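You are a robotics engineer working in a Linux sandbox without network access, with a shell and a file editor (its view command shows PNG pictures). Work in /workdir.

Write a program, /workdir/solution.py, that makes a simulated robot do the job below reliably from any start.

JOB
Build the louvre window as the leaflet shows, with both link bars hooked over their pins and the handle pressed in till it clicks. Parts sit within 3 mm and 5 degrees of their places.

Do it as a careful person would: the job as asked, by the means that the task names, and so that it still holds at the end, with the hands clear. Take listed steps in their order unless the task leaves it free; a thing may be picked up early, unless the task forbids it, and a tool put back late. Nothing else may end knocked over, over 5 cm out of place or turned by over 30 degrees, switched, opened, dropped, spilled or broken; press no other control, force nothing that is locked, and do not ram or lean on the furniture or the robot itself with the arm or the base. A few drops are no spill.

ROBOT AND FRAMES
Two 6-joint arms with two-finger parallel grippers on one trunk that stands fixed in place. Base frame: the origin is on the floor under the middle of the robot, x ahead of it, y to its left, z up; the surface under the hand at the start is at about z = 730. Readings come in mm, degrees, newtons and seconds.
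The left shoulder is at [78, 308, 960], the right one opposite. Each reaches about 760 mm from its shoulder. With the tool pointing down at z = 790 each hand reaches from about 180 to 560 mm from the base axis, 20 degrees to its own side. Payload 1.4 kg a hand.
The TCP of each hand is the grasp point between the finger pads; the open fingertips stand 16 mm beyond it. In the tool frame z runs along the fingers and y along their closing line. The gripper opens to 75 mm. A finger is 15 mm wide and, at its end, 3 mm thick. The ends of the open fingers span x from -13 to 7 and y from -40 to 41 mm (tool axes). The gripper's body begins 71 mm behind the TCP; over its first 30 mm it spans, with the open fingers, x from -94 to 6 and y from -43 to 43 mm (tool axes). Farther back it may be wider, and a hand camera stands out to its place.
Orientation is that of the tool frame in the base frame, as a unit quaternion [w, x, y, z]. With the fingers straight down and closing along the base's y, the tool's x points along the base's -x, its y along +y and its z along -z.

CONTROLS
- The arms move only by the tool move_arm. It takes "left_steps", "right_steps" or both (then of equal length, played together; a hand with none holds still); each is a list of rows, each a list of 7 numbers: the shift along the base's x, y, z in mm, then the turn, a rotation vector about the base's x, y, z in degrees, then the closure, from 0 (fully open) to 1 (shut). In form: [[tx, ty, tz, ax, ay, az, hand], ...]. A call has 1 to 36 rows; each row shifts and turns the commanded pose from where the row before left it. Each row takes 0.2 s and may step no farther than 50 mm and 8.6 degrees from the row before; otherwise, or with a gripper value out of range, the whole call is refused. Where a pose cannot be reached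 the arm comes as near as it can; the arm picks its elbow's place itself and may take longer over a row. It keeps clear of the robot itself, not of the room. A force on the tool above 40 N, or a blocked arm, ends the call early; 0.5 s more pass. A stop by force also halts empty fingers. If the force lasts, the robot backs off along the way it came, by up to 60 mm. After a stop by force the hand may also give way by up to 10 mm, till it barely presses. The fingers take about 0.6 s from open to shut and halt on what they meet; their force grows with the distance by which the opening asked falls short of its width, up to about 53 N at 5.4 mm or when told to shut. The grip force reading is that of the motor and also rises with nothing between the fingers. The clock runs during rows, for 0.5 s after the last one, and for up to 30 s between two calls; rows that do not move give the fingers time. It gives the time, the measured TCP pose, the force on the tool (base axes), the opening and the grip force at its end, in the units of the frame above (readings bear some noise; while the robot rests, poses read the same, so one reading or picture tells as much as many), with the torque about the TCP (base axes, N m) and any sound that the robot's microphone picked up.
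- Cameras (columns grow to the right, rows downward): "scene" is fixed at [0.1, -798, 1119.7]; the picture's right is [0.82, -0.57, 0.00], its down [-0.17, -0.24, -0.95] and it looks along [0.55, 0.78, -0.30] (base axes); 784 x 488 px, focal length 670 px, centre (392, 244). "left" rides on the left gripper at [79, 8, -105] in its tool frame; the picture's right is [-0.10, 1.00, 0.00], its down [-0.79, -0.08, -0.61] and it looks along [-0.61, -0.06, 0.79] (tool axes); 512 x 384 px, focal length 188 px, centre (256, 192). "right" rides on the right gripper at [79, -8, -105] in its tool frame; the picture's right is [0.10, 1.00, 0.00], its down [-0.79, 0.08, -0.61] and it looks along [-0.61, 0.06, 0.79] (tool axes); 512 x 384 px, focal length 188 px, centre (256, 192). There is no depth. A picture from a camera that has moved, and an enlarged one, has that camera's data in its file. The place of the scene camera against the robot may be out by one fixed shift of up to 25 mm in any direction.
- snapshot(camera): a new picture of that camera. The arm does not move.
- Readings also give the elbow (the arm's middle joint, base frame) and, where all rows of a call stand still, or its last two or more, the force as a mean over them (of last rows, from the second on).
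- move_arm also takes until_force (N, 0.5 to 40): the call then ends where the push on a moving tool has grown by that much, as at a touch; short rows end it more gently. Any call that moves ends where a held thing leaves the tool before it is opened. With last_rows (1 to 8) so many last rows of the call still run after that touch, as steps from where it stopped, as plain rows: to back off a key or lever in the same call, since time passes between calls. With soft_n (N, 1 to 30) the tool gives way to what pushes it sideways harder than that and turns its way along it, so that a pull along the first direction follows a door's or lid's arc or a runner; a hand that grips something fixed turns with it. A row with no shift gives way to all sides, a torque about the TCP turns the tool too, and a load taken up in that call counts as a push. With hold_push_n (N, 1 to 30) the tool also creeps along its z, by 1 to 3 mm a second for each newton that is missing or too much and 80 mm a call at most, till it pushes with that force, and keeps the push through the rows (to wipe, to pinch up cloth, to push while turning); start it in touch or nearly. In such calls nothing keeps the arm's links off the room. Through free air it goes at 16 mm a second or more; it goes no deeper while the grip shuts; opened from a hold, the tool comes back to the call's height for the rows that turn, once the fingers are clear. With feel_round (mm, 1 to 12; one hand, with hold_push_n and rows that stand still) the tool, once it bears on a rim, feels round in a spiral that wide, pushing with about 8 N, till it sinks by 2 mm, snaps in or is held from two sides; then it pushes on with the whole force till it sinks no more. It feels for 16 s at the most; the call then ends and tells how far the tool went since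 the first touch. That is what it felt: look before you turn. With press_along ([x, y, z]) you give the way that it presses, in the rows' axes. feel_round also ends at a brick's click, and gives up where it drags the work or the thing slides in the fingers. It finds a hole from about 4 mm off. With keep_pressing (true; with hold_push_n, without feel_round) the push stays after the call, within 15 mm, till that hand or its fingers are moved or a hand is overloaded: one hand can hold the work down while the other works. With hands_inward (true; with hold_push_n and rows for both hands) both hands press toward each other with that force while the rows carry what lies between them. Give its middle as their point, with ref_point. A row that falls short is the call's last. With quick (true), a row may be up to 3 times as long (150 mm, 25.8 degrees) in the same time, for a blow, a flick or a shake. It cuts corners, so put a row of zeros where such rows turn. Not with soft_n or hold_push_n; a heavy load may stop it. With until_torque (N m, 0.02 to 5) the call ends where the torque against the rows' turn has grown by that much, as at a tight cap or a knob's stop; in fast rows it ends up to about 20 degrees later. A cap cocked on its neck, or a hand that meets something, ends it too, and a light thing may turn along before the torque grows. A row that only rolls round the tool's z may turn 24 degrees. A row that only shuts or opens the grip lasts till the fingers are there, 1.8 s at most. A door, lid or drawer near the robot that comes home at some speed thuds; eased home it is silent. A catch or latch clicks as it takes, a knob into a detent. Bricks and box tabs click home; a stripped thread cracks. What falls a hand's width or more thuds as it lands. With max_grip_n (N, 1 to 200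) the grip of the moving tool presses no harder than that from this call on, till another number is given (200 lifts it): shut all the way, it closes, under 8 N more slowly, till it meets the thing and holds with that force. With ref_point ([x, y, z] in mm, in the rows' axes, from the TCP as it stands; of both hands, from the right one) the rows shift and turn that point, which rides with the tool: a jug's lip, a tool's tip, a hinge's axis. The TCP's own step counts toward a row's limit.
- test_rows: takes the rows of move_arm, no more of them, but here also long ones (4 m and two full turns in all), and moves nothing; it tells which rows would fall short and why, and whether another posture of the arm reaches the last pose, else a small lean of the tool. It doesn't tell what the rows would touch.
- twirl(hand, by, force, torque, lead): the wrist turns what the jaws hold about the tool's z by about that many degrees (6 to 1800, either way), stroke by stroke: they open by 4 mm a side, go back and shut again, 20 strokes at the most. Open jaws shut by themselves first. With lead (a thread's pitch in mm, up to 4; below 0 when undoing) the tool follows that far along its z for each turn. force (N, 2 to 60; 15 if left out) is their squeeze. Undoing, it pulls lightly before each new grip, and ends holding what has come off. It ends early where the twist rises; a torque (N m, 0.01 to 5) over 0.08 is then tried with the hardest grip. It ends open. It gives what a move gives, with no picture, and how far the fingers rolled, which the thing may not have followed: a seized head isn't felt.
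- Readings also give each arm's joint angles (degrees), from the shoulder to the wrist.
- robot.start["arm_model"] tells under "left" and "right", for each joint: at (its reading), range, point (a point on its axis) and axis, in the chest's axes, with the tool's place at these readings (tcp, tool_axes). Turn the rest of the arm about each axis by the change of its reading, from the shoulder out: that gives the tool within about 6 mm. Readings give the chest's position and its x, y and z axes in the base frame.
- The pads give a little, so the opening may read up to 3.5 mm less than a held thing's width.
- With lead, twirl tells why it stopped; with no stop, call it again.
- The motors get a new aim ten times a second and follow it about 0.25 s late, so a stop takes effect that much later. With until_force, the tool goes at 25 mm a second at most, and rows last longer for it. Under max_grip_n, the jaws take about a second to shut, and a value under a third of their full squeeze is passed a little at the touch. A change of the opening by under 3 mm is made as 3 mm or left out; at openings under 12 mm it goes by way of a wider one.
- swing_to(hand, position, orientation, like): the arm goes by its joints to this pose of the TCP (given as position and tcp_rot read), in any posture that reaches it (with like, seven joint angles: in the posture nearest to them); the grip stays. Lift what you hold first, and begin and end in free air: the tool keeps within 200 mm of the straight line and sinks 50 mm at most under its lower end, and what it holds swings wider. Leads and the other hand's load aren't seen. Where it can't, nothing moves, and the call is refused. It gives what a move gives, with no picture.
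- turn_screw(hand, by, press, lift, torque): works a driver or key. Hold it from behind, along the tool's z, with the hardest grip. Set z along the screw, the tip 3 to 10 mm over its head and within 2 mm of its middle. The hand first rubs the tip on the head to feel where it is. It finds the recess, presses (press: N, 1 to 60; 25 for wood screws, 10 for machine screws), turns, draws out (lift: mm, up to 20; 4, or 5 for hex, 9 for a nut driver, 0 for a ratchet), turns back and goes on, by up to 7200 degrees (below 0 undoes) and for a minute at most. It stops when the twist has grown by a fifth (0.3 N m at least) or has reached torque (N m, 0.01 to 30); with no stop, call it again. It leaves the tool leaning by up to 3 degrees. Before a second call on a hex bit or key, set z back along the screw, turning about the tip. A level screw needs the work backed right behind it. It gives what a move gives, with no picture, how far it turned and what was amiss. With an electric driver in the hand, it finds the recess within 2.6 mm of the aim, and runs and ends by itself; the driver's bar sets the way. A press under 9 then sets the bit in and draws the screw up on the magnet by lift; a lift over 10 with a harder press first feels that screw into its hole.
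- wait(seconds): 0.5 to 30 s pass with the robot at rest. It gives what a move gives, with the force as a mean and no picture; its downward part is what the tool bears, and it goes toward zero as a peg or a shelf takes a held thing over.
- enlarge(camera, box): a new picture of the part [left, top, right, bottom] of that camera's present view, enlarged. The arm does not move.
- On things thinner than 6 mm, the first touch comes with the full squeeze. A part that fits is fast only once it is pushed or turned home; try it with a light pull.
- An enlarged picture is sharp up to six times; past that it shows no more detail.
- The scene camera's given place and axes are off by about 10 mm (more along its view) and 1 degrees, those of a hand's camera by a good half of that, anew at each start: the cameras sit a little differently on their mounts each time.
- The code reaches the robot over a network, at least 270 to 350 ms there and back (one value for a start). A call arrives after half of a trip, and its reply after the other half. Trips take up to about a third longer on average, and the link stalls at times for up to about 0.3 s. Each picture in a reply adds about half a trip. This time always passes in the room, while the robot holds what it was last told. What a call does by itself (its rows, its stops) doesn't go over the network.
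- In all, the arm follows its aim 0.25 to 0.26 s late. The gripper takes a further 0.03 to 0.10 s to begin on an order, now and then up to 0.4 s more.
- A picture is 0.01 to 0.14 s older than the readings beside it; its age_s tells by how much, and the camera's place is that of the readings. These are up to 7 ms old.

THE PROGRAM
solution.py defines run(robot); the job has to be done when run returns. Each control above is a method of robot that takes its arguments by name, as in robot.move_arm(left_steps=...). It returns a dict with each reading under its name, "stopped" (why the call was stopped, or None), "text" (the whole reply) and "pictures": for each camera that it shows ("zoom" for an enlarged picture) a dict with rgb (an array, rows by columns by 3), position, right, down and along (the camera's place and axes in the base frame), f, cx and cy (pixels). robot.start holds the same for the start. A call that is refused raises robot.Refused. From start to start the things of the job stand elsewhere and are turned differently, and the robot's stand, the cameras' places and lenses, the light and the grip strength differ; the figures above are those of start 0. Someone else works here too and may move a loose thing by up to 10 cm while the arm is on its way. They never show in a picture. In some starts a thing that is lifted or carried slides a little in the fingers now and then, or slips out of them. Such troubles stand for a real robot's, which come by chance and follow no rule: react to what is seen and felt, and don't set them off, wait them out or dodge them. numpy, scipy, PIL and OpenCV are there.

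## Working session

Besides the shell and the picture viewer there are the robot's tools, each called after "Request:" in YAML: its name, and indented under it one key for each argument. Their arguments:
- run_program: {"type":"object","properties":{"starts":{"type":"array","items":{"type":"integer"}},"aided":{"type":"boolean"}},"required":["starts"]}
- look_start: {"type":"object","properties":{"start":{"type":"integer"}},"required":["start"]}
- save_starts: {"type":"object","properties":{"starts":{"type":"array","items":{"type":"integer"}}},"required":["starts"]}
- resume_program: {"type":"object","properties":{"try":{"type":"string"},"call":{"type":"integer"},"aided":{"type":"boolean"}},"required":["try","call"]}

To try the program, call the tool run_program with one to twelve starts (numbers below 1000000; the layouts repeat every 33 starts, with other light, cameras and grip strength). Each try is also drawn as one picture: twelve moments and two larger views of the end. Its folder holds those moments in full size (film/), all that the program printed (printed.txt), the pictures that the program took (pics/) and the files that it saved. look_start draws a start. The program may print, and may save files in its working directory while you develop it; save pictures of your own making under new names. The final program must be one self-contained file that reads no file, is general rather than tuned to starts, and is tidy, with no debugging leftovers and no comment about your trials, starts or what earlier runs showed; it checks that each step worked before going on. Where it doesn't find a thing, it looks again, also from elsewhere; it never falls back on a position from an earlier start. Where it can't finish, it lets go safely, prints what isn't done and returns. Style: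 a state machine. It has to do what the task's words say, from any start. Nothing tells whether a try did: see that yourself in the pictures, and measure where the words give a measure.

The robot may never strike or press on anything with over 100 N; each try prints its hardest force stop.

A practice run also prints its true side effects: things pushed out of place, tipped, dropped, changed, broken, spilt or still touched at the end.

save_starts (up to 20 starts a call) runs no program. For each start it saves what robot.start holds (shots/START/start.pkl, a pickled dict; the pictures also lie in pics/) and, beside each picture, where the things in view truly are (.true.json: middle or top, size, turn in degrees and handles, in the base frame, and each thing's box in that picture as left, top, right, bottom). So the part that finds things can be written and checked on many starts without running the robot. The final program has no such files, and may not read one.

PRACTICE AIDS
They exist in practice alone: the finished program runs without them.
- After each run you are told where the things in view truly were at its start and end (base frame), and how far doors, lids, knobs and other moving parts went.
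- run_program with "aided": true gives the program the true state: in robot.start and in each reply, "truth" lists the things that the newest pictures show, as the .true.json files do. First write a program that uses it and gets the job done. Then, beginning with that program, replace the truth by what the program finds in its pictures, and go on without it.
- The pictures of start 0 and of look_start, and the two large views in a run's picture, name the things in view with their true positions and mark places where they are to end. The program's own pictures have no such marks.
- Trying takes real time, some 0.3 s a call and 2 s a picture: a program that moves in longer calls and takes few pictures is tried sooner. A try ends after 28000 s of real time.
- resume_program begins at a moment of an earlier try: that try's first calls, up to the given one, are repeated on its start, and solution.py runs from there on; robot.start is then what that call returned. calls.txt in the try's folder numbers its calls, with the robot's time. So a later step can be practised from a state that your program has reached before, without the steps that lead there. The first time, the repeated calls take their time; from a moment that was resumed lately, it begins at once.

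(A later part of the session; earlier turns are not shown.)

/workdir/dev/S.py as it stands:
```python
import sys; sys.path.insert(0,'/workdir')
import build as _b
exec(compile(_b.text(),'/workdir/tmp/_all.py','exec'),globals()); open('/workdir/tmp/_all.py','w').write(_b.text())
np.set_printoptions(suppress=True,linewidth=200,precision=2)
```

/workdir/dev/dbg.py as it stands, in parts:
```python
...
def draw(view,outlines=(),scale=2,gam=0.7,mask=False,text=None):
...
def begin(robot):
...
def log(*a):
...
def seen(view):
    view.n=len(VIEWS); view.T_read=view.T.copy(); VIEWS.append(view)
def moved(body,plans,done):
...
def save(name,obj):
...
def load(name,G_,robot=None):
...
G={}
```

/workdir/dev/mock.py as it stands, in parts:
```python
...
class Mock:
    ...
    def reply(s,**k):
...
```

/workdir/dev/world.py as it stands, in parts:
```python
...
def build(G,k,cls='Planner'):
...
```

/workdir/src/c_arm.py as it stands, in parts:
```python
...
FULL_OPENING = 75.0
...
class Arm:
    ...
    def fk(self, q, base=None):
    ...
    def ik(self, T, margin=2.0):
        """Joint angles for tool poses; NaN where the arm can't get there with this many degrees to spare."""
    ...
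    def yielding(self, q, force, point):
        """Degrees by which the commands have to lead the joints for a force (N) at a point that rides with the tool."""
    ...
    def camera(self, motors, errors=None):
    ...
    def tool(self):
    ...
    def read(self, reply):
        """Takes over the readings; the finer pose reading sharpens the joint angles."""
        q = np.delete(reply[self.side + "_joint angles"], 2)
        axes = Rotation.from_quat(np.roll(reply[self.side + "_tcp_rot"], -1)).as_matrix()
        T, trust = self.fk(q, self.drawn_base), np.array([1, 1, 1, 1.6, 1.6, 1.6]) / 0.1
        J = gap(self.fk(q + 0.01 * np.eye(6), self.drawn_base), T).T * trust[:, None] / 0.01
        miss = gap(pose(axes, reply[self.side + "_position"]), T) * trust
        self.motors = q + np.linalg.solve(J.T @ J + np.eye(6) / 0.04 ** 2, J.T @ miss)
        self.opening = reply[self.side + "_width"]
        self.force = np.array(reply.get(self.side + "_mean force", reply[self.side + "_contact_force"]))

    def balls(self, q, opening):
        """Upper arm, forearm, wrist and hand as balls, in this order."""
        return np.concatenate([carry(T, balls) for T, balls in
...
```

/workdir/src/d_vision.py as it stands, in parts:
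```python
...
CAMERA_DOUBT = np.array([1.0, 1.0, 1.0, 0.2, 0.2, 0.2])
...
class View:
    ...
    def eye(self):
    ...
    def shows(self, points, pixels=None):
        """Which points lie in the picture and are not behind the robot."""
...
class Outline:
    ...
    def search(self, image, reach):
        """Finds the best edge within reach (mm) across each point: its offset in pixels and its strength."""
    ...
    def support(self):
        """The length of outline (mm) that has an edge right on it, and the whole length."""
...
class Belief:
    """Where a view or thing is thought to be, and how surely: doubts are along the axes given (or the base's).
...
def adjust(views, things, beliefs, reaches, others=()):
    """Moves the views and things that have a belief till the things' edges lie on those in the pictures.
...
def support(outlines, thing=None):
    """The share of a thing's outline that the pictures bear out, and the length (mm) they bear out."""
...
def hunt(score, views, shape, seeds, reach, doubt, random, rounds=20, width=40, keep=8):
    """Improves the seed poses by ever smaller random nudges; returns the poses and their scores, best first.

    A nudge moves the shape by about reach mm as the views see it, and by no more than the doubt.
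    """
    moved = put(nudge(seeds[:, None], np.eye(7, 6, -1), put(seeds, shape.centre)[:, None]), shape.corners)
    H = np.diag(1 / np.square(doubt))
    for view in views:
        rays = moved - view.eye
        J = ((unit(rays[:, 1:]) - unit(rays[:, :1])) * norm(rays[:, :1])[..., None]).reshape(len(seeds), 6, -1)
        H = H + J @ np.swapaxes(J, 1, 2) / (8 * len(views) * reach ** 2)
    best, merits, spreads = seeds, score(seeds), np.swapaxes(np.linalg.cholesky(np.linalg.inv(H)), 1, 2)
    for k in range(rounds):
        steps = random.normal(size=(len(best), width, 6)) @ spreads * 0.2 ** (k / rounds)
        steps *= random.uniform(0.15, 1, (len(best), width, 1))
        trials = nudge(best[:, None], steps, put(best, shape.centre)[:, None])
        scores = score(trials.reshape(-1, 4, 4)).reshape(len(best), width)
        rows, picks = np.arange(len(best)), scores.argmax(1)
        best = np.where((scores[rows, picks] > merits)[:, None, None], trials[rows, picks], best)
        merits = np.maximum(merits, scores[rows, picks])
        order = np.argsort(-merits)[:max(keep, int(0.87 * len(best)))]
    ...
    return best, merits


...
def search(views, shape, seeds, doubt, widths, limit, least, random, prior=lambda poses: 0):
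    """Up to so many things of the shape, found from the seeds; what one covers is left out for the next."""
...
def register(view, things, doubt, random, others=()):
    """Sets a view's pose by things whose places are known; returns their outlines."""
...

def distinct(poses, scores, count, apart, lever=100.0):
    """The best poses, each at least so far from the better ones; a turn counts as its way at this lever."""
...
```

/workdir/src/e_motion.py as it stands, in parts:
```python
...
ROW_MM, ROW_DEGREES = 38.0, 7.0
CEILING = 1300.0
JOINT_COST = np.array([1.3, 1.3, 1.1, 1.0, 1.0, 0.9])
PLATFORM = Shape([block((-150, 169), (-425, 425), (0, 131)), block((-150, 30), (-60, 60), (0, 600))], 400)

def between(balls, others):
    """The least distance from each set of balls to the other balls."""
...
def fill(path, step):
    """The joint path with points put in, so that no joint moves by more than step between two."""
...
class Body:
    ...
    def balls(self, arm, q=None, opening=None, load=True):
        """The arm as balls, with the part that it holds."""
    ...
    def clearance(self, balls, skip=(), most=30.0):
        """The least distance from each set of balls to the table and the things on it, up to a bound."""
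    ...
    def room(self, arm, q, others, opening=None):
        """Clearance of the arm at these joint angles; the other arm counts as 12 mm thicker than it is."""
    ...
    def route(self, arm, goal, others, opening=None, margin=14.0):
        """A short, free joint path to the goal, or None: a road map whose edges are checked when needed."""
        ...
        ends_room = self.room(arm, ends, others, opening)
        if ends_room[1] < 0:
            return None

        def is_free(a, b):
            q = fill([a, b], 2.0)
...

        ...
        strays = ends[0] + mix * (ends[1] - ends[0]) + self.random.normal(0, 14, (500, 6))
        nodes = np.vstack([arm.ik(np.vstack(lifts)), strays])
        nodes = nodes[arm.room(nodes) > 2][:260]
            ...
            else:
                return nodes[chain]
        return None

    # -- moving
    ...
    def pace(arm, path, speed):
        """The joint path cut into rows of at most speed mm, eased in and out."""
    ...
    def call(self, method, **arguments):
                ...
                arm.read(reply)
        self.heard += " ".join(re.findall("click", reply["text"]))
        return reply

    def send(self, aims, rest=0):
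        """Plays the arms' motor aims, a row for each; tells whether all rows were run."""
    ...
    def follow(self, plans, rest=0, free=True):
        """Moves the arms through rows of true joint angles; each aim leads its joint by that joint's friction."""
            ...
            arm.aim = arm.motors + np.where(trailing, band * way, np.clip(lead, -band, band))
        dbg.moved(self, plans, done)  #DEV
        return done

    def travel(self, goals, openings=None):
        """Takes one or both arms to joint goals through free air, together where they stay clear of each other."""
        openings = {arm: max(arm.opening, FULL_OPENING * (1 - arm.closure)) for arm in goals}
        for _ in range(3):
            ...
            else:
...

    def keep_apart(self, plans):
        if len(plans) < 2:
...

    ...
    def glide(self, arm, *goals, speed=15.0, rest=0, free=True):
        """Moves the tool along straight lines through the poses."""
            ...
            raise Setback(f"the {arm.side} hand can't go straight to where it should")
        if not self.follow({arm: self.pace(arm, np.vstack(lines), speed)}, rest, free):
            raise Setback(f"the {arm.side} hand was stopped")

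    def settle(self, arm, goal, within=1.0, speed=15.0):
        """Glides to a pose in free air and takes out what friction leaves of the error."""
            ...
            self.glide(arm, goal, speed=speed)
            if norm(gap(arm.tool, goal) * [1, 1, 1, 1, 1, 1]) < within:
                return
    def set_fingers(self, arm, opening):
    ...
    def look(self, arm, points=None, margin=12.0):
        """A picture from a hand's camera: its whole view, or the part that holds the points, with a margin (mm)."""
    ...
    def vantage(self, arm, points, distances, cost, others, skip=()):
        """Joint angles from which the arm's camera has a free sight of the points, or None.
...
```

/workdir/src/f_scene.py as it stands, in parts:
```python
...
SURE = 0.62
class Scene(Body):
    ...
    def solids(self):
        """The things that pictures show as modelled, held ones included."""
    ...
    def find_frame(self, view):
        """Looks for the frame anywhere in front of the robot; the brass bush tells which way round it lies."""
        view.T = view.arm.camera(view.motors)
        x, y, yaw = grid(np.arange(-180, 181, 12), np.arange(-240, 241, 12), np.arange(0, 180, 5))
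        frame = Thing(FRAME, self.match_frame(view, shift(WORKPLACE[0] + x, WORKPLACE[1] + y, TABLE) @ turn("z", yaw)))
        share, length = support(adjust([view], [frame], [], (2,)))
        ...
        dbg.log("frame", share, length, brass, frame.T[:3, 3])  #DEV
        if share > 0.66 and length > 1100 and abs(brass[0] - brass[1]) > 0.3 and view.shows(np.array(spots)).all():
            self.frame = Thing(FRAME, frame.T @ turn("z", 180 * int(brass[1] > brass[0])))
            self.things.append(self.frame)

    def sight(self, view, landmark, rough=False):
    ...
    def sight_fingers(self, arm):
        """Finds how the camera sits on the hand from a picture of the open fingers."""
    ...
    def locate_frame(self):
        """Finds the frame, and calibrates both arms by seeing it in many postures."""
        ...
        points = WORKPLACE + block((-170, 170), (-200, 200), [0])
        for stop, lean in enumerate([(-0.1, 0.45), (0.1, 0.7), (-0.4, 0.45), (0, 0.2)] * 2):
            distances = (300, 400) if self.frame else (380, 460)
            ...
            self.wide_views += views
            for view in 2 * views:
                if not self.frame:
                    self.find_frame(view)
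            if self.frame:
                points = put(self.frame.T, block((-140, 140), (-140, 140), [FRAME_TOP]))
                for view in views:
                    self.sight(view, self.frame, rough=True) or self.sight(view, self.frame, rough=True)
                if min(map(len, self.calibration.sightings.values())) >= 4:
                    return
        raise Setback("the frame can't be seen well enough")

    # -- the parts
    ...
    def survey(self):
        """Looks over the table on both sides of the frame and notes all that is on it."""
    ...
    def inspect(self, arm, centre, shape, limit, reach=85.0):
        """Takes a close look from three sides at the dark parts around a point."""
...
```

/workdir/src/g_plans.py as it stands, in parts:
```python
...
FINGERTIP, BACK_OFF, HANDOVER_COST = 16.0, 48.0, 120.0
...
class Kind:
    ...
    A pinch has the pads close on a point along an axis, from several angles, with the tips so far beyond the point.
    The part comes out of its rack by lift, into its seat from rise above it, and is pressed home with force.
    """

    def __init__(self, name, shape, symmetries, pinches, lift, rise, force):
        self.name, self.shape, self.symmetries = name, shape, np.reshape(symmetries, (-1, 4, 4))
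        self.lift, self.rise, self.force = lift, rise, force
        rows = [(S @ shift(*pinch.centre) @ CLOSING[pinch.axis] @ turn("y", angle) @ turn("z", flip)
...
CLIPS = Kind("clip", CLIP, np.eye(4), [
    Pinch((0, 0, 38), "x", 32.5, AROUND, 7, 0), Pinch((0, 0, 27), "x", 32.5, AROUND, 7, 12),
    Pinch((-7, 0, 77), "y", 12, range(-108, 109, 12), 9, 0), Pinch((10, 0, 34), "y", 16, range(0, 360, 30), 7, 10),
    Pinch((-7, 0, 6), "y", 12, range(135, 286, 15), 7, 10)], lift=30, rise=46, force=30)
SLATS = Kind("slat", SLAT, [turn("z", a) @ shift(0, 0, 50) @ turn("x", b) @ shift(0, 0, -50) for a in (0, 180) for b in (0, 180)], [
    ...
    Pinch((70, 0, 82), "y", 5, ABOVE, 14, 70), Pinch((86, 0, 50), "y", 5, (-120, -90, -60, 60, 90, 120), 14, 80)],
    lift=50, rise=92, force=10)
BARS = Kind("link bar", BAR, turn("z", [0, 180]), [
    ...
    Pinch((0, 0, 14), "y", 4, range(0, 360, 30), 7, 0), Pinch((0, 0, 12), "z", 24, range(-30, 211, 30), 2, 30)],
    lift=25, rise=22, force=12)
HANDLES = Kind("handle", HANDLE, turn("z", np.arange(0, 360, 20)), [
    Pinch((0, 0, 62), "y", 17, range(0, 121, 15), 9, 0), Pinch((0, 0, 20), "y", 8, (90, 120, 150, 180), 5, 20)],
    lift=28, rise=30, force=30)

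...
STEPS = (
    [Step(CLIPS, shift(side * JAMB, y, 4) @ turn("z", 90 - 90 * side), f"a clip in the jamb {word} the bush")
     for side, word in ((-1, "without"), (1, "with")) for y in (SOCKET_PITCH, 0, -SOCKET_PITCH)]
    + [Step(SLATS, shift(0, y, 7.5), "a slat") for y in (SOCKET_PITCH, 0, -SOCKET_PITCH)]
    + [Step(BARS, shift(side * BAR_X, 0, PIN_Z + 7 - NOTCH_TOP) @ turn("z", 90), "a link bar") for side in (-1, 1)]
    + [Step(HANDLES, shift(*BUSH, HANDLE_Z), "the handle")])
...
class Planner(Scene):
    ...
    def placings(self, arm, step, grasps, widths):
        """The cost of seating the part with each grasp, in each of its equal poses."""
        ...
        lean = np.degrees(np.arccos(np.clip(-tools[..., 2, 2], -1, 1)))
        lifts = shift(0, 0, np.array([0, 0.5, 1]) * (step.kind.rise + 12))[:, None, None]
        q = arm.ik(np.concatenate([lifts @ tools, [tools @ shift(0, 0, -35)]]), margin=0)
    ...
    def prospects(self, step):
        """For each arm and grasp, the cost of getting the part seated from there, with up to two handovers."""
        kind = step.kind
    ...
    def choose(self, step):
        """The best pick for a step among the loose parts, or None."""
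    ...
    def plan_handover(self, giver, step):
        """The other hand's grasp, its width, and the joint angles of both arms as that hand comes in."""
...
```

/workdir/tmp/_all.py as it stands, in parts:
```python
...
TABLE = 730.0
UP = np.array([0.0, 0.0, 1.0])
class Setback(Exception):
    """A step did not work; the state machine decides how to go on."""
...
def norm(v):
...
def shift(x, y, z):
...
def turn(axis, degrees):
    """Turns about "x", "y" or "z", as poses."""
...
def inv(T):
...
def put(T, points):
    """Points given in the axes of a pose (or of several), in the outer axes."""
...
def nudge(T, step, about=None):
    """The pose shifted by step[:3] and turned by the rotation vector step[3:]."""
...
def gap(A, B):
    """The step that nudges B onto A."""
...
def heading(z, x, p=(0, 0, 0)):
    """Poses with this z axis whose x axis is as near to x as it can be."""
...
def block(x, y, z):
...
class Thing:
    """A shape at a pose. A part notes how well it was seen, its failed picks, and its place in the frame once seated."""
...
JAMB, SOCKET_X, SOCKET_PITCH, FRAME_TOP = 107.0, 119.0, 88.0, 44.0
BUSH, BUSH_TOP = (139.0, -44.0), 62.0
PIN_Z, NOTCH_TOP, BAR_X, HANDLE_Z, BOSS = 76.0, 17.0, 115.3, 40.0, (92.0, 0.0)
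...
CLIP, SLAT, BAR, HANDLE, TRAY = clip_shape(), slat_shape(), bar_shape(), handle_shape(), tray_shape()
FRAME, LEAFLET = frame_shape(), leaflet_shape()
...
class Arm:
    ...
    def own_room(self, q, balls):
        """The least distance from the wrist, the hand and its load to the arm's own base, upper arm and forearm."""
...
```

```bash
cd /workdir; python - <<'E'
p='/workdir/src/c_arm.py'; s=open(p).read()
s=s.replace('''reply[self.side + "_contact_force"]))
''','''reply[self.side + "_contact_force"]))
        if self.held:
            self.held.T = self.tool @ self.grip
''')
open(p,'w').write(s)
p='/workdir/src/d_vision.py'; s=open(p).read()
s=s.replace('''    A nudge moves the shape by about reach mm as the views see it, and by no more than the doubt.
''','''    A nudge moves the shape by about reach mm as the views see it, and by no more than the doubt: six sizes along
    and about the base's axes, or six nudges.
''')
s=s.replace("    H = np.diag(1 / np.square(doubt))\n    for view in views:","    H = np.linalg.inv(doubt.T @ doubt) if np.ndim(doubt) == 2 else np.diag(1 / np.square(doubt))\n    for view in views:")
s=s.replace('''def distinct(poses''','''def refit(views, part, doubt, random, axes=np.eye(3), others=()):
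    """Sets a part's pose, which is known but for the doubt (along the axes); returns its outlines."""
    shape, spread = part.shape, np.diag(doubt) @ np.kron(np.eye(2), axes.T)
    belief, start = Belief(part, doubt, axes), part.T @ shift(*shape.centre)

    def prior(poses):
        return -0.012 * norm(gap(poses @ shift(*shape.centre), start) @ np.linalg.inv(spread)) ** 2

    seeds = nudge(part.T, random.normal(size=(2500, 6)) * random.uniform(0, 1.5, (2500, 1)) @ spread, part.centre)
    part.T = search(views, shape, seeds, spread, (2, 1), 1, -np.inf, random, prior)[0].T
    return adjust(views, [part], [belief], (1.5, 1.5, 1, 1), others)


def distinct(poses''')
open(p,'w').write(s)
p='/workdir/src/e_motion.py'; s=open(p).read()
s=s.replace('''        self.heard += " ".join''','''        dbg.called(method, reply)  #DEV
        self.heard += " ".join''')
s=s.replace("def travel(self, goals, openings=None):","def travel(self, goals):")
s=s.replace("norm(gap(arm.tool, goal) * [1, 1, 1, 1, 1, 1])","norm(gap(arm.tool, goal))")
open(p,'w').write(s)

p='/workdir/src/f_scene.py'; s=open(p).read()
s=s.replace('''        """Looks for the frame anywhere in front of the robot; the brass bush tells which way round it lies."""''','''        """Looks for the frame anywhere in front of the robot; the brass bush tells which way round it lies.

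        Returns its pose, either way round, or None.
        """''')
s=s.replace('''        if share > 0.66 and length > 1100 and abs(brass[0] - brass[1]) > 0.3 and view.shows(np.array(spots)).all():
            self.frame = Thing(FRAME, frame.T @ turn("z", 180 * int(brass[1] > brass[0])))
            self.things.append(self.frame)
''','''        if share < 0.62 or length < 1100:
            return None
        if abs(brass[0] - brass[1]) > 0.3 and view.shows(spots[np.argmax(brass)]).all():
            self.frame = Thing(FRAME, frame.T @ turn("z", 180 * np.argmax(brass)))
            self.things.append(self.frame)
        return frame.T
''')
s=s.replace('''            for view in 2 * views:
                if not self.frame:
                    self.find_frame(view)
            if self.frame:
                points = put(self.frame.T, block((-140, 140), (-140, 140), [FRAME_TOP]))
''','''            for view in views:
                T = self.frame.T if self.frame else self.find_frame(view)
                if T is not None:
                    points = put(T, block((-140, 140), (-140, 140), [FRAME_TOP]))
            if self.frame:
''')
s=s.replace("(0, 0.2)] * 2)","(0, 0.2)] * 3)").replace("for stop, lean in enumerate([(-0.1, 0.45), (0.1, 0.7), (-0.4, 0.45), (0, 0.2)] * 3):","for lean in [(-0.1, 0.45), (0.1, 0.7), (-0.4, 0.45), (0, 0.2)] * 3:")
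open(p,'w').write(s)

p='/workdir/src/g_plans.py'; s=open(p).read()
s=s.replace('''    The part comes out of its rack by lift, into its seat from rise above it, and is pressed home with force.
''','''    The part comes out of its rack by lift. It is lined up at rise above its seat, begins to go in at entry above
    it, and is pressed home with force.
''').replace("lift, rise, force):","lift, rise, entry, force):").replace("self.lift, self.rise, self.force = lift, rise, force","self.lift, self.rise, self.entry, self.force = lift, rise, entry, force")
s=s.replace("lift=30, rise=46, force=30","lift=30, rise=58, entry=26, force=30").replace("lift=50, rise=92, force=10","lift=50, rise=108, entry=86.5, force=10").replace("lift=25, rise=22, force=12","lift=25, rise=46, entry=15, force=12").replace("lift=28, rise=30, force=30","lift=28, rise=42, entry=BUSH_TOP - HANDLE_Z, force=30")
s=s.replace("(step.kind.rise + 12))","step.kind.rise)")
open(p,'w').write(s)
E
cat > src/h_skills.py <<'E'


# ---------------------------------------------------------------- handling parts

REST = np.array([-15.0, -8, 85, 80, 90, 0])
IN_HAND = np.array([4, 0.7, 4, 0.8, 5, 0.8])


def squared(grip, shape):
    """A part's pose in the hand once the pads have turned it flat and brought it to the middle."""
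    axis = grip[:3, np.abs(grip[1, :3]).argmax()]
    spin = Rotation.align_vectors([[0, np.sign(axis[1]), 0]], [axis])[0].as_rotvec(degrees=True)
    grip = nudge(grip, [0, 0, 0, *spin], np.array([0, 0, 9.0]))
    return shift(0, -put(grip, shape.centre)[1], 0) @ grip


class Fitter(Planner):
    """Picks parts up, passes them from hand to hand, and seats them."""

    def reach(self, arm, q):
        """Takes the arm to these joint angles; the other one steps aside if it is in the way."""
        other = self.other(arm)
        if between(self.balls(arm, fill([arm.q, q], 12)), self.balls(other)).min() < 60:
            self.travel({other: REST, arm: q})
        else:
            self.travel({arm: q})

    def back_off(self, arm, distance=BACK_OFF):
        self.glide(arm, arm.tool @ shift(0, 0, -distance), speed=20)

    def release(self, arm, spare=12.0):
        """Opens the hand by so much on each side."""
        arm.held = None
        self.set_fingers(arm, arm.width + 2 * spare)

    def close_in(self, arm, part, grasp, width):
        """Takes the open hand in to the grasp and shuts it."""
        goal, opening = part.T @ grasp, FULL_OPENING * (1 - arm.closure)
        self.settle(arm, goal @ shift(0, 0, -20), within=1.8)
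        self.glide(arm, goal, speed=8)
        short = -put(inv(goal), arm.tool[:3, 3])[2]
        if short < 5:
            self.set_fingers(arm, 0)
        dbg.log("closed", arm.side, "short %.1f" % short, "width", arm.opening, width, gap(arm.tool, goal))  #DEV
        if short >= 5 or not max(width - 4.5, 0.3) < arm.opening < width + 3:
            self.set_fingers(arm, opening)
            self.back_off(arm)
            raise Setback("the fingers did not close on the part as they should")
        arm.held, arm.width, arm.grip = part, width, squared(inv(arm.tool) @ part.T, part.shape)

    def pick(self, kind, pick):
        """Picks a loose part up, after a last look from just in front of it."""
        arm, part = pick.arm, pick.part
        arm.closure = 1 - pick.opening / FULL_OPENING
        self.reach(arm, arm.ik(part.T @ pick.grasp @ shift(0, 0, -BACK_OFF), margin=-1))
        view, before = self.look(arm, part.corners), part.T
        outlines = refit([view], part, np.array([3, 3, 2.5, 2.5, 2.5, 3]), self.random, others=self.solids())
        dbg.fit("pick", outlines, part, before)  #DEV
        if support(outlines)[0] < 0.5:
            part.T, part.merit = before, 0.0
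            raise Setback(f"the {kind.name} is not where it was")
        part.failures += 1
        self.close_in(arm, part, pick.grasp, pick.width)
        self.things.remove(part)
        self.glide(arm, shift(0, 0, kind.lift) @ arm.tool, speed=12)

    def hand_over(self, giver, step):
        """Passes the held part to the other hand."""
        taker, part = self.other(giver), giver.held
        grasp, width, giving, taking = self.plan_handover(giver, step)
        taker.closure = 1 - (width + 28) / FULL_OPENING
        self.reach(giver, giving)
        self.travel({taker: taking})
        view, before = self.look(taker, part.corners), part.T
        outlines = refit([view], part, np.array([4, 4, 4, 3, 3, 3]), self.random)
        dbg.fit("handover", outlines, part, before)  #DEV
        seen = Thing(part.shape, part.T if support(outlines)[0] > 0.55 else before)
        self.close_in(taker, seen, grasp, width)
        self.release(giver)
        taker.held = part
        self.back_off(giver)

    # -- seating

    def move_frame(self, T):
        self.frame.T = T
        for part in self.seated():
            part.T = T @ part.seat

    def seated(self):
        return [thing for thing in self.things if thing.seat is not None]

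    def goal(self, arm, step, x=0.0, y=0.0, z=0.0):
        """The tool's pose that brings the held part to this offset from its seat."""
        return self.frame.T @ step.seat @ shift(x, y, z) @ inv(arm.grip)

    def offset(self, part, step):
        """Where the corners of a part are, from their places when it is seated."""
        return put(inv(self.frame.T @ step.seat), part.corners) - part.shape.corners

    def watch(self, arm, step, q):
        """Joint angles from which the other hand sees the seat from the side, while this arm is at q."""
        watcher, seat = self.other(arm), self.frame.T @ step.seat
        points = put(seat @ shift(0, 0, step.kind.entry), step.kind.shape.corners)
        side = arm.fk(q)[:3, 1]
        q = self.vantage(watcher, points, (220, 400), lambda directions, _: 450 * (1 - np.abs(directions @ side)),
                         self.balls(arm, q, load=False), skip=self.seated())
        return REST if q is None else q

    def frame_views(self, arm, points, others=()):
        """Pictures of the points from this hand and the other, set by the frame and the parts in it."""
        views = []
        for each in (arm, self.other(arm)):
            view = self.look(each, points, margin=30)
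            things = [self.frame, *(part for part in self.seated() if part.shape is CLIP)]
            outlines = register(view, things, 3 * CAMERA_DOUBT, self.random, others)
            share, length = support(outlines)
            dbg.fit("frame " + each.side, outlines, view, view.T_read)  #DEV
            if share > 0.5 and length > 200:
                views.append(view)
            elif each is arm:
                raise Setback("the frame is not where it was")
        return views

    def gauge(self, arm, step, doubt):
        """Measures with both cameras where the frame is for this arm, and how the part sits in its hand."""
        part = arm.held
        points = np.vstack([part.corners, put(self.frame.T @ step.seat, part.shape.corners)])
        views = self.frame_views(arm, points, [part])
        world = arm.camera(arm.motors) @ inv(views[0].T)
        self.move_frame(world @ self.frame.T)
        for view in views:
            view.T = world @ view.T
        before = part.T
        outlines = refit(views, part, doubt, self.random, arm.tool[:3, :3], self.solids())
        dbg.fit("held", outlines, part, before, self.frame)  #DEV
        if support(outlines)[0] < 0.4:
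            raise Setback(f"the {step.kind.name} can't be made out in the hand")
        arm.grip = inv(arm.tool) @ part.T

    def line_up(self, arm, step):
        """Brings the held part to just above the way into its seat."""
        kind, inward = step.kind, -1.0 if step.kind is CLIPS else 0.0
        q = arm.ik(self.goal(arm, step, 4 * inward, 0, kind.rise), margin=-1)
        self.travel({self.other(arm): self.watch(arm, step, q), arm: q})
        self.gauge(arm, step, IN_HAND)
        self.glide(arm, self.goal(arm, step, 4 * inward, 0, kind.rise - 8), self.goal(arm, step, 3 * inward, 0, kind.entry + 8))
        for _ in range(3):
            self.settle(arm, self.goal(arm, step, inward, 0, kind.entry + 5), within=0.8)
            self.gauge(arm, step, IN_HAND / 2)
            miss = self.offset(arm.held, step) - [inward, 0, kind.entry + 5]
            dbg.log("miss", np.abs(miss).max(0), miss.mean(0))  #DEV
            if np.abs(miss).max() < 2:
                return

    def press(self, arm, goal, force):
        """Bears down at a pose with a force, eases off again, and tells whether it clicked."""
        q, self.heard = arm.ik(goal, margin=-1), ""
        lead = arm.yielding(q, -force * UP, arm.held.centre)
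        self.follow({arm: np.linspace(arm.q, q + lead, 8)[1:]}, rest=2, free=False)
        self.send({arm: np.linspace(arm.aim, arm.motors, 4)[1:]})
        return bool(self.heard)

    def insert(self, arm, step):
        """Lowers the lined-up part into its seat and presses it home."""
        kind, part = step.kind, arm.held
        self.glide(arm, self.goal(arm, step, z=kind.entry + 2), self.goal(arm, step, z=kind.entry - 12), speed=4, free=False)
        dbg.log("entered", self.offset(part, step).mean(0), arm.force)  #DEV
        if self.offset(part, step)[:, 2].mean() > kind.entry - 6:
            self.glide(arm, self.goal(arm, step, z=kind.entry + 6))
            raise Setback(f"the {kind.name} does not go in")
        self.glide(arm, self.goal(arm, step), speed=9, free=False)
        dbg.log("lowered", self.offset(part, step).mean(0), arm.force)  #DEV
        clicked = self.press(arm, self.goal(arm, step), kind.force)
        dbg.log("pressed", clicked, self.offset(part, step).mean(0), arm.force)  #DEV
        self.release(arm, 5)
        self.things.append(part)
        self.back_off(arm, 35)
        return part

    def check(self, arm, step, part):
        """Looks at a part that was let go in its seat; returns how far its corners are off."""
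        part.T = before = self.frame.T @ step.seat
        views = self.frame_views(arm, part.corners, [part])
        outlines = refit(views, part, np.array([1.5, 1.5, 3, 2, 2, 2]), self.random, others=self.solids())
        dbg.fit("seated", outlines, part, before, self.frame)  #DEV
        part.seat = step.seat
        miss = self.offset(part, step)
        self.move_frame(heading(UP, self.frame.T[:3, 0], [*self.frame.T[:2, 3], TABLE]))
        return miss
E
cat > src/i_machine.py <<'E'


# ---------------------------------------------------------------- the state machine

class Job(Fitter):
    """Each state is a method that does one stage of the work and returns the next state."""

    def __init__(self, robot):
        super().__init__(robot)
        self.steps, self.setbacks = list(STEPS), 0

    @property
    def step(self):
        return self.steps[0]

    @property
    def holder(self):
        return next((arm for arm in self.arms if arm.held), None)

    def calibrating(self):
        self.locate_frame()
        for arm in self.arms:
            self.sight_fingers(arm)
        return self.surveying

    def surveying(self):
        self.survey()
        return self.picking

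    def picking(self):
        pick = self.choose(self.step)
        if pick is None:
            dbg.log("SKIP", self.steps.pop(0).name)  #DEV
            return self.picking if self.steps else None
        if pick.part.merit < SURE and self.step.kind is CLIPS:
            self.inspect(pick.arm, pick.part.centre, CLIP, 4)
            self.setbacks += 0.5
            return self.picking
        self.pick(self.step.kind, pick)
        return self.routing

    def routing(self):
        arm, kind = self.holder, self.step.kind
        costs = self.placings(arm, self.step, inv(arm.grip)[None], np.array([arm.width]))[0]
        dbg.log("routing", arm.side, costs.min())  #DEV
        if costs.min() > 200:
            return self.passing
        arm.grip = arm.grip @ inv(kind.symmetries[costs.argmin()])
        return self.seating

    def passing(self):
        self.hand_over(self.holder, self.step)
        return self.routing

    def seating(self):
        arm = self.holder
        self.line_up(arm, self.step)
        part = self.insert(arm, self.step)
        self.check(arm, self.step, part)
        self.steps.pop(0)
        return self.picking if self.steps else None

    def recovering(self):
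        return self.routing if self.holder else self.picking


def run(robot):
    job, state = dbg.start(robot, globals())  #DEV
    while state and job.setbacks < 8:
        dbg.state(job, state)  #DEV
        try:
            state = state()
        except Setback as setback:
            print("setback:", setback)
            job.setbacks += 1
            state = job.recovering
    dbg.state(job, job.recovering)  #DEV
E
cat >> dev/dbg.py <<'E'
CALLS=0; TRUTH=[]; FITS=0
def called(method,reply):
    global CALLS,TRUTH; CALLS+=1
    if reply.get('truth') and reply.get('pictures'): TRUTH=reply['truth']
    t=reply.get('text','')
    for l in t.splitlines():
        if LIVE and any(w in l for w in('click','thud','sound','crack','stopped')): log('   HEARD',CALLS,l[:230])
def start(robot,G_):
    global G,CALLS; G=G_; begin(robot); os.makedirs('st',exist_ok=True); os.makedirs('fit',exist_ok=True)
    if 'scene' not in (robot.start.get('pictures') or {}):
        name=open('/workdir/tmp/resume.txt').read().split()
        job,state,CALLS=load(name[0],G,robot); log('resumed',name,state,CALLS)
        for arm in job.arms: arm.read(robot.start)
        return job,getattr(job,name[1] if len(name)>1 else state)
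    job=G['Job'](robot); return job,job.calibrating
def state(job,state):
    log('STATE',state.__name__,'call',CALLS,'step',12-len(job.steps))
    w=job.wide_views; job.wide_views=[]; job.calibration.cov=None
    save('st/%03d_%s.pkl'%(CALLS,state.__name__),(job,state.__name__,CALLS)); job.wide_views=w
NAME={'CLIP':'slat clip','SLAT':'glass slat','BAR':'link bar','HANDLE':'louvre handle'}
def fit(tag,outlines,item,before,frame=None):
    global FITS; FITS+=1
    if not LIVE: return
    sh,ln=G['support'](outlines); extra=''; views=list({id(o.view):o.view for o in outlines}.values())
    c=G['shift'](*item.shape.centre) if hasattr(item,'shape') else np.eye(4)
    if hasattr(item,'shape'):
        n=[v for k,v in NAME.items() if G[k] is item.shape][0]; T=[t for v in views for t in v.truth if t['name']==n]
        if T:
            t=min(T,key=lambda t:np.linalg.norm(item.centre-t['centre'])); e=item.centre-t['centre']; extra='| err %s'%e
            F=[t for v in views for t in v.truth if t['name']=='louvre frame']
            if frame and F:
                Ft=G['shift'](*F[0]['centre'][:2],730)@G['turn']('z',F[0]['yaw'])
                extra='| in frame %s true %s tilt %s yaw %s'%(G['put'](G['inv'](frame.T),item.centre),G['put'](G['inv'](Ft),np.array(t['centre'],float)),t['tilt'],(t['yaw']-F[0]['yaw']+180)%360-180)
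    log('FIT',FITS,tag,'%.2f %d'%(sh,ln),G['gap'](item.T@c,before@c),extra)
    for k,v in enumerate(views): cv2.imwrite('fit/%03d_%d.jpg'%(FITS,k),draw(v,outlines,1.5,text='%d %s %s'%(FITS,tag,v.arm.side))[...,::-1])
    for v in views: v.masks={}
    save('fit/%03d.pkl'%FITS,(tag,views,item,before,frame))
E
python - <<'E'
p='/workdir/dev/dbg.py'; s=open(p).read()
s=s.replace("view.T_read=view.T.copy();","view.T_read=view.T.copy(); view.truth=TRUTH;")
open(p,'w').write(s)
E
python build.py; cat > tmp/mockrun.py <<'E'
import sys,time,os; sys.path.insert(0,'dev')
from S import *; import S as SS, world
dbg.G=vars(SS)
k=int(sys.argv[1]); S=world.build(vars(SS),k,'Job')
class V:
    def __init__(s,arm): s.arm=arm; s.T=arm.camera(arm.motors); s.T_read=s.T
SS.refit=lambda *a,**k:[]; SS.register=SS.refit; SS.support=lambda *a:(1,1000); S.look=lambda arm,*a,**k:V(arm)
ci=S.close_in
def close_in(arm,part,grasp,width):
    sf=S.set_fingers
    def f(a,o): sf(a,o); a.opening=max(a.opening,width)
    S.set_fingers=f; ci(arm,part,grasp,width); S.set_fingers=sf
S.close_in=close_in; S.friction=0
for a in S.arms: a.friction=lambda q:np.zeros(6)
q=dbg.log; dbg.log=lambda *a:q(*a) if a[0] in('SKIP','routing') and len(sys.argv)>2 else None
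state=S.picking; t0=time.time(); seq=''
while state and S.setbacks<3:
    seq+=state.__name__[:2]+' '
    try: state=state()
    except Setback as e: print('setback',12-len(S.steps),state.__name__,e); S.setbacks+=1; state=S.recovering
print(k,seq.replace('ro ',''),'calls',S.robot.n,'sim %d'%S.robot.t,'cpu %d'%(time.time()-t0))
E
python tmp/mockrun.py 0 v & python tmp/mockrun.py 24; wait
```

```text
setback 0 picking there is no free way for the arms
setback 0 picking there is no free way for the arms
setback 0 picking there is no free way for the arms
24 pi re pi re pi  calls 0 sim 0 cpu 28
[  12] routing right inf
[  13] routing left 6.990605908273425
setback 1 picking there is no free way for the arms
setback 1 picking there is no free way for the arms
setback 1 picking there is no free way for the arms
0 pi pa se pi re pi re pi  calls 22 sim 47 cpu 30
```

```bash
cd /workdir; sed -i 's/openings = {arm: max(arm.opening, FULL_OPENING \* (1 - arm.closure)) for arm in goals}/openings = {arm: arm.opening if arm.held else FULL_OPENING * (1 - arm.closure) for arm in goals}/' src/e_motion.py; cat > tmp/t.py <<'E'
import sys; sys.path.insert(0,'dev')
from S import *; import S as SS, world
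S=world.build(vars(SS),24,'Job')
for a in S.arms: print(a.fk(REST)[:3],S.room(a,REST[None],S.balls(S.other(a))))
p=S.choose(S.step); a=p.arm; q=a.ik(p.part.T@p.grasp@shift(0,0,-BACK_OFF)); B=S.balls(a,q,p.opening)
print(q,p.opening,S.clearance(B),a.own_room(q,B),[round(float(t.clearance(B))) for t in S.things])
E
python tmp/t.py;  python tmp/mockrun.py 0 v & python tmp/mockrun.py 24; wait
```

```text
[[  -0.89   -0.26    0.38  312.91]
 [  -0.24    0.97    0.1   367.77]
 [  -0.39    0.     -0.92 1096.71]] [-73.]
[[  -0.89    0.26    0.38  312.91]
 [   0.24    0.97   -0.1  -367.77]
 [  -0.39    0.     -0.92 1096.71]] [-73.]
[  10] picks [('right', array([ 555., -364.,  738.]), 137), ('left', array([ 257., -139.,  738.]), 244), ('right', array([ 257., -139.,  738.]), 138), ('left', array([ 362., -157.,  781.]), 74), ('right', array([ 362., -157.,  781.]), 136), ('right', array([ 217., -362.,  738.]), 388), ('right', array([ 223., -261.,  738.]), 389), ('left', array([ 418., -134.,  752.]), 297), ('right', array([ 418., -134.,  752.]), 138)]
[57.29 46.87 65.96 43.33 92.96  6.67] 36.0 26.52846197648482 163.23999999999998 [30, 30, 30, 30, 30, 30, 30, 30, 30, 30, 30, 30, 30, 30, 30, 30, 30, 30, 27, 30, 30, 30]
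setback 0 picking there is no free way for the arms
setback 0 picking there is no free way for the arms
setback 0 picking there is no free way for the arms
24 pi re pi re pi  calls 0 sim 0 cpu 30
[  13] routing right inf
[  15] routing left 6.990605908273425
setback 1 picking there is no free way for the arms
setback 1 picking there is no free way for the arms
setback 1 picking there is no free way for the arms
0 pi pa se pi re pi re pi  calls 22 sim 47 cpu 33
```

```bash
cd /workdir; sed -i 's/^REST = .*/REST = np.array([-20.0, 5, 108, 67, 90, 0])/' src/h_skills.py; python tmp/t.py | head -3;  python tmp/mockrun.py 0 v & python tmp/mockrun.py 24; wait
```

```text
[[ -0.94  -0.34   0.   293.02]
 [ -0.34   0.94   0.   384.81]
 [ -0.     0.    -1.   942.29]] [30.]
[  13] routing right inf
[  15] routing left 6.990605908273425
[  22] routing right inf
[  23] routing left 0.7741610133548309
[  30] routing right inf
[  31] routing left 0.24769837333357073
setback 2 seating there is no free way for the arms
[  47] routing left 0.24769837333357073
[  65] routing right inf
[  67] routing left 68.16515404930631
setback 3 seating there is no free way for the arms
[  67] routing left 68.16515404930631
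setback 3 seating there is no free way for the arms
0 pi pa se pi pa se pi pa se re se pi pa se re se  calls 80 sim 176 cpu 66
24 pi se pi pa se pi pa se pi pa se pi pa pa se pi pa pa se pi se pi se pi se pi pa se pi se pi se  calls 235 sim 503 cpu 82
```

```bash
cd /workdir; python - <<'E'
p='/workdir/src/e_motion.py'; s=open(p).read()
s=s.replace('''        if ends_room[1] < 0:
            return None
''','''        if ends_room[1] < 0:
            dbg.log("goal blocked", arm.side, ends_room, self.clearance(self.balls(arm, goal, opening)))  #DEV
            return None
''').replace('''                return nodes[chain]
''','''                return nodes[chain]
        dbg.log("no route", arm.side, ends_room, len(nodes), ends)  #DEV
''')
open(p,'w').write(s)
E
sed -i "s/if a\[0\] in('SKIP','routing') and len(sys.argv)>2/if a[0] in('SKIP','goal blocked','no route') or len(sys.argv)>2 and a[0]=='routing'/" tmp/mockrun.py;  python tmp/mockrun.py 0  & python tmp/mockrun.py 20; wait
```

```text
[  12] goal blocked right [ 25.06 -58.28] 30.0
[  33] no route right [24.95 20.6 ] 49 [[  4.65  36.28 101.66  32.27  33.    80.19]
 [ 75.84   7.31 115.01  18.63 116.43  48.29]]
[  40] no route right [30.  20.6] 90 [[  4.65  36.28 101.66  32.27  33.    80.19]
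 [ 75.84   7.31 115.01  18.63 116.43  48.29]]
setback 2 seating there is no free way for the arms
[  47] no route right [24.95 17.55] 70 [[  4.65  36.28 101.66  32.27  33.    80.19]
 [ 74.76  10.63 112.96  37.42 124.49 106.53]]
[  59] goal blocked right [ 23.88 -42.83] 30.0
[  59] goal blocked left [ 23.88 -18.49] 18.779872131347656
setback 3 seating there is no free way for the arms
[  59] goal blocked right [ 23.88 -49.84] 30.0
[  59] goal blocked left [ 23.88 -18.49] 18.779872131347656
setback 3 seating there is no free way for the arms
0 pi pa se pi pa se pi pa se re se pi pa se re se  calls 80 sim 176 cpu 59
[  10] goal blocked right [ 25.05 -57.51] 30.0
[  18] goal blocked right [ 25.11 -59.29] 30.0
[  25] goal blocked right [ 26.66 -41.96] 30.0
[  31] no route right [30.   24.42] 92 [[ -9.34  32.66 100.57  58.5   46.39  62.41]
 [ 79.01  27.26  99.9    6.53 127.95  77.22]]
setback 2 seating there is no free way for the arms
[  31] goal blocked right [ 26.66 -19.81] 26.673858642578125
[  37] goal blocked right [ 25.06 -75.21] 30.0
[  43] SKIP a clip in the jamb with the bush
[  63] no route left [17.1   9.15] 19 [[ 58.32  71.64  39.5   40.98 114.98  49.4 ]
 [ 14.74  -3.72 139.85   9.05  99.75  13.67]]
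20 pi pa se pi pa se pi pa se re se pi pa se pi pa se pi pi se pi se pi se pi se pi se pi se  calls 197 sim 429 cpu 66
```

```bash
cd /workdir; python - <<'E'
p='/workdir/src/e_motion.py'; s=open(p).read()
a=s.index("    def travel(self, goals):"); b=s.index("    def keep_apart")
s=s[:a]+'''    def ways(self, goals):
        """Rows that take the arms to their goals, in an order in which they can go one after the other; or None."""
        for order in itertools.permutations(goals):
            plans, at = {}, {}
            for arm in order:
                other, opening = self.other(arm), arm.opening if arm.held else FULL_OPENING * (1 - arm.closure)
                path = self.route(arm, goals[arm], self.balls(other, at.get(other)), opening)
                if path is None:
                    break
                plans[arm], at[arm] = self.pace(arm, path, ROW_MM), goals[arm]
            else:
                return plans
        return None

    def travel(self, goals):
        """Takes one or both arms to joint goals through free air; where they bar each other, by way of their rests."""
        aside = {arm: REST for arm in self.arms}
        for _ in range(4):
            plans = self.ways(goals) or self.ways(aside)
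            if plans is None:
                break
            for some in [plans] if self.keep_apart(plans) else [{arm: plans[arm]} for arm in plans]:
                self.follow(some)
            if all(np.abs(arm.q - q).max() < 4 for arm, q in goals.items()):
                return
        raise Setback("there is no free way for the arms")

'''+s[b:]
s=s.replace('''        dbg.moved(self, plans, done)  #DEV
        return done
''','''        dbg.moved(self, plans, done)  #DEV
        if not done:
            raise Setback("an arm was stopped on its way")
''')
s=s.replace('''        if not self.follow({arm: self.pace(arm, np.vstack(lines), speed)}, rest, free):
            raise Setback(f"the {arm.side} hand was stopped")
''','''        self.follow({arm: self.pace(arm, np.vstack(lines), speed)}, rest, free)
''')
s=s.replace("nodes = np.vstack([arm.ik(np.vstack(lifts)), strays])","nodes = np.vstack([REST, arm.ik(np.vstack(lifts)), strays])")
s=s.replace("CEILING = 1300.0\n","CEILING = 1300.0\nREST = np.array([-20.0, 5, 108, 67, 90, 0])\n")
open(p,'w').write(s)
p='/workdir/src/h_skills.py'; s=open(p).read()
s=s.replace("REST = np.array([-20.0, 5, 108, 67, 90, 0])\n","")
s=s.replace('''        self.reach(giver, giving)
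        self.travel({taker: taking})
''','''        self.travel({giver: giving, taker: taking})
''')
open(p,'w').write(s)
E
python build.py; python tmp/mockrun.py 0  & python tmp/mockrun.py 23; wait
```

```text
[  14] goal blocked right [ 25.06 -58.28] 30.0
[  39] no route right [24.95 20.6 ] 49 [[  4.65  36.28 101.66  32.27  33.    80.19]
 [ 75.84   7.31 115.01  18.63 116.43  48.29]]
[  48] no route right [30.  20.6] 90 [[  4.65  36.28 101.66  32.27  33.    80.19]
 [ 75.84   7.31 115.01  18.63 116.43  48.29]]
[  56] goal blocked right [ 23.85 -20.75] 30.0
[  63] SKIP a clip in the jamb with the bush
[  66] SKIP a clip in the jamb with the bush
0 pi pa se pi pa se pi pa se pi pa se pi pi pi se pi se pi se pi se pi se pi se  calls 175 sim 368 cpu 88
[  14] goal blocked right [ 24.9  -85.31] 30.0
[  33] no route right [23.95 21.3 ] 60 [[ 11.63  48.52  85.09  33.    29.92  78.51]
 [ 75.34  12.79 109.38  21.04 125.64  80.03]]
[  51] SKIP a clip in the jamb with the bush
[  54] SKIP a clip in the jamb with the bush
[  77] no route right [-13.55  30.  ] 92 [[ 67.23  62.6   58.18  51.77 126.3   62.89]
 [  0.48  25.54 113.69  28.78  90.1    0.47]]
[  78] no route right [-13.55  30.  ] 92 [[ 67.23  62.6   58.18  51.77 126.3   62.89]
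 [-20.     5.   108.    67.    90.     0.  ]]
[  80] no route right [-13.55  30.  ] 92 [[ 67.23  62.6   58.18  51.77 126.3   62.89]
 [-20.     5.   108.    67.    90.     0.  ]]
setback 10 picking there is no free way for the arms
[  84] no route right [-13.55  30.  ] 92 [[ 67.23  62.6   58.18  51.77 126.3   62.89]
 [  0.48  25.54 113.69  28.78  90.1    0.47]]
[  85] no route right [-13.55  30.  ] 92 [[ 67.23  62.6   58.18  51.77 126.3   62.89]
 [-20.     5.   108.    67.    90.     0.  ]]
[  87] no route right [-13.55  30.  ] 92 [[ 67.23  62.6   58.18  51.77 126.3   62.89]
 [-20.     5.   108.    67.    90.     0.  ]]
setback 10 picking there is no free way for the arms
[  90] no route right [-13.55  30.  ] 90 [[ 67.23  62.6   58.18  51.77 126.3   62.89]
 [  0.48  25.54 113.69  28.78  90.1    0.47]]
[  92] no route right [-13.55  30.  ] 92 [[ 67.23  62.6   58.18  51.77 126.3   62.89]
 [-20.     5.   108.    67.    90.     0.  ]]
[  94] no route right [-13.55  30.  ] 92 [[ 67.23  62.6   58.18  51.77 126.3   62.89]
 [-20.     5.   108.    67.    90.     0.  ]]
setback 10 picking there is no free way for the arms
23 pi pa se pi pa se pi pa se pi pa se pi pi pi se pi se pi se pi se pi re pi re pi  calls 144 sim 313 cpu 92
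```

Request:
run_program:
  starts: [57,36]
  aided: true

```text
start 57: the program ran to its end; ended at 318 s after 161 calls; force stops 0; side effects: lv clip2 is still touched; picture: runs/019_start57/film.png
truly, at the start (base frame, mm): louvre frame middle [387.0, 75.0, 761.0], turned -90.0 degrees; glass slat middle [412.0, 400.0, 786.0], turned 0.0 degrees; glass slat middle [412.0, 345.0, 786.0], turned 0.0 degrees; glass slat middle [412.0, 290.0, 786.0], turned 0.0 degrees; slat clip middle [555.0, -364.0, 738.0], turned 91.0 degrees; slat clip middle [257.0, -139.0, 738.0], turned -26.0 degrees; slat clip middle [362.0, -157.0, 781.0], turned -50.0 degrees; slat clip middle [217.0, -362.0, 738.0], turned 93.0 degrees; slat clip middle [223.0, -261.0, 738.0], turned 22.0 degrees; slat clip middle [418.0, -134.0, 752.0], turned -89.0 degrees; link bar middle [412.0, -247.0, 748.0], turned -90.0 degrees; link bar middle [412.0, -287.0, 748.0], turned -90.0 degrees; louvre handle middle [504.0, -157.0, 776.0], turned 90.0 degrees; blue mailer left inner wall middle [307.0, -445.0, 731.0], turned to 0.0 degrees (shut 90.0, open 0.0); louvre leaflet middle [663.0, 51.0, 863.0], turned -87.0 degrees; blue mailer left wall top middle [307.0, -476.0, 731.0], turned to 0.0 degrees (shut 90.0, open 0.0)
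truly, at the end (base frame, mm): louvre frame middle [387.0, 75.0, 761.0], turned -90.0 degrees; glass slat middle [412.0, 400.0, 786.0], turned 0.0 degrees; glass slat middle [412.0, 345.0, 786.0], turned 0.0 degrees; glass slat middle [412.0, 290.0, 786.0], turned 0.0 degrees; slat clip middle [555.0, -364.0, 738.0], turned 91.0 degrees; slat clip middle [257.0, -139.0, 738.0], turned -26.0 degrees; slat clip middle [475.0, 178.0, 837.0], turned 89.0 degrees; slat clip middle [217.0, -362.0, 738.0], turned 93.0 degrees; slat clip middle [223.0, -261.0, 738.0], turned 22.0 degrees; slat clip middle [418.0, -134.0, 752.0], turned -89.0 degrees; link bar middle [412.0, -247.0, 748.0], turned -90.0 degrees; link bar middle [412.0, -287.0, 748.0], turned -90.0 degrees; louvre handle middle [504.0, -157.0, 776.0], turned 90.0 degrees; louvre leaflet middle [663.0, 51.0, 863.0], turned -87.0 degrees
truly, parts that move: blue mailer left inner wall turns from 90 (shut) to 0 (open) degrees: 0 at the start, 0 to 0 on the way, 0 at the end; blue mailer left wall top turns from 90 (shut) to 0 (open) degrees: 0 at the start, 0 to 0 on the way, 0 at the end; blue mailer left front ear turns from 90 (shut) to 0 (open) degrees: -0 at the start, -0 to -0 on the way, -0 at the end; blue mailer left outer wall turns from 90 (shut) to 0 (open) degrees: -0 at the start, -0 to -0 on the way, -0 at the end; blue mailer left lid wing turns from 90 (shut) to 0 (open) degrees: 0 at the start, 0 to 0 on the way, 0 at the end; blue mailer left back ear turns from 90 (shut) to 0 (open) degrees: 0 at the start, 0 to 0 on the way, 0 at the end

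start 36: the program ran to its end; ended at 803 s after 407 calls; force stops 0; side effects: lv bar0 is still touched; picture: runs/019_start36/film.png
truly, at the start (base frame, mm): louvre frame middle [418.0, 104.0, 761.0], turned -83.0 degrees; glass slat middle [462.0, 400.0, 786.0], turned 0.0 degrees; glass slat middle [462.0, 345.0, 786.0], turned 0.0 degrees; glass slat middle [462.0, 290.0, 786.0], turned 0.0 degrees; slat clip middle [550.0, -324.0, 738.0], turned 72.0 degrees; slat clip middle [484.0, -403.0, 738.0], turned 160.0 degrees; slat clip middle [543.0, -180.0, 752.0], turned -154.0 degrees; slat clip middle [278.0, -128.0, 738.0], turned -48.0 degrees; slat clip middle [640.0, -220.0, 738.0], turned -151.0 degrees; slat clip middle [559.0, -234.0, 761.0], turned 175.0 degrees; link bar middle [462.0, -247.0, 748.0], turned -90.0 degrees; link bar middle [462.0, -287.0, 748.0], turned -90.0 degrees; louvre handle middle [557.0, -156.0, 776.0], turned 90.0 degrees; blue mailer left front ear middle [275.0, -513.0, 731.0], turned to -0.0 degrees (shut 90.0, open 0.0); blue mailer left wall top middle [357.0, -475.0, 731.0], turned to 0.0 degrees (shut 90.0, open 0.0); blue mailer left inner wall middle [357.0, -445.0, 731.0], turned to 0.0 degrees (shut 90.0, open 0.0)
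truly, at the end (base frame, mm): louvre frame middle [406.0, 113.0, 761.0], turned -87.0 degrees; glass slat middle [317.0, 108.0, 784.0], turned -88.0 degrees; glass slat middle [405.0, 113.0, 789.0], turned -87.0 degrees; glass slat middle [493.0, 118.0, 789.0], turned -87.0 degrees; slat clip middle [400.0, 220.0, 780.0], turned 93.0 degrees; slat clip middle [313.0, 215.0, 780.0], turned 93.0 degrees; slat clip middle [488.0, 224.0, 780.0], turned 93.0 degrees; slat clip middle [640.0, -220.0, 738.0], turned -151.0 degrees; slat clip middle [499.0, 11.0, 780.0], turned -87.0 degrees; link bar middle [395.0, 229.0, 856.0], turned 93.0 degrees; link bar middle [462.0, -287.0, 748.0], turned -90.0 degrees; louvre handle middle [557.0, -156.0, 776.0], turned 90.0 degrees; louvre leaflet middle [714.0, 111.0, 863.0], turned -87.0 degrees
truly, parts that move: blue mailer left front ear turns from 90 (shut) to 0 (open) degrees: -0 at the start, -0 to -0 on the way, -0 at the end; blue mailer left wall top turns from 90 (shut) to 0 (open) degrees: 0 at the start, 0 to 0 on the way, 0 at the end; blue mailer left inner wall turns from 90 (shut) to 0 (open) degrees: 0 at the start, 0 to 0 on the way, 0 at the end; blue mailer left outer wall turns from 90 (shut) to 0 (open) degrees: -0 at the start, -0 to -0 on the way, -0 at the end; blue mailer left back ear turns from 90 (shut) to 0 (open) degrees: 0 at the start, 0 to 0 on the way, 0 at the end; blue mailer left lid wing turns from 90 (shut) to 0 (open) degrees: 0 at the start, 0 to 0 on the way, 0 at the end
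```

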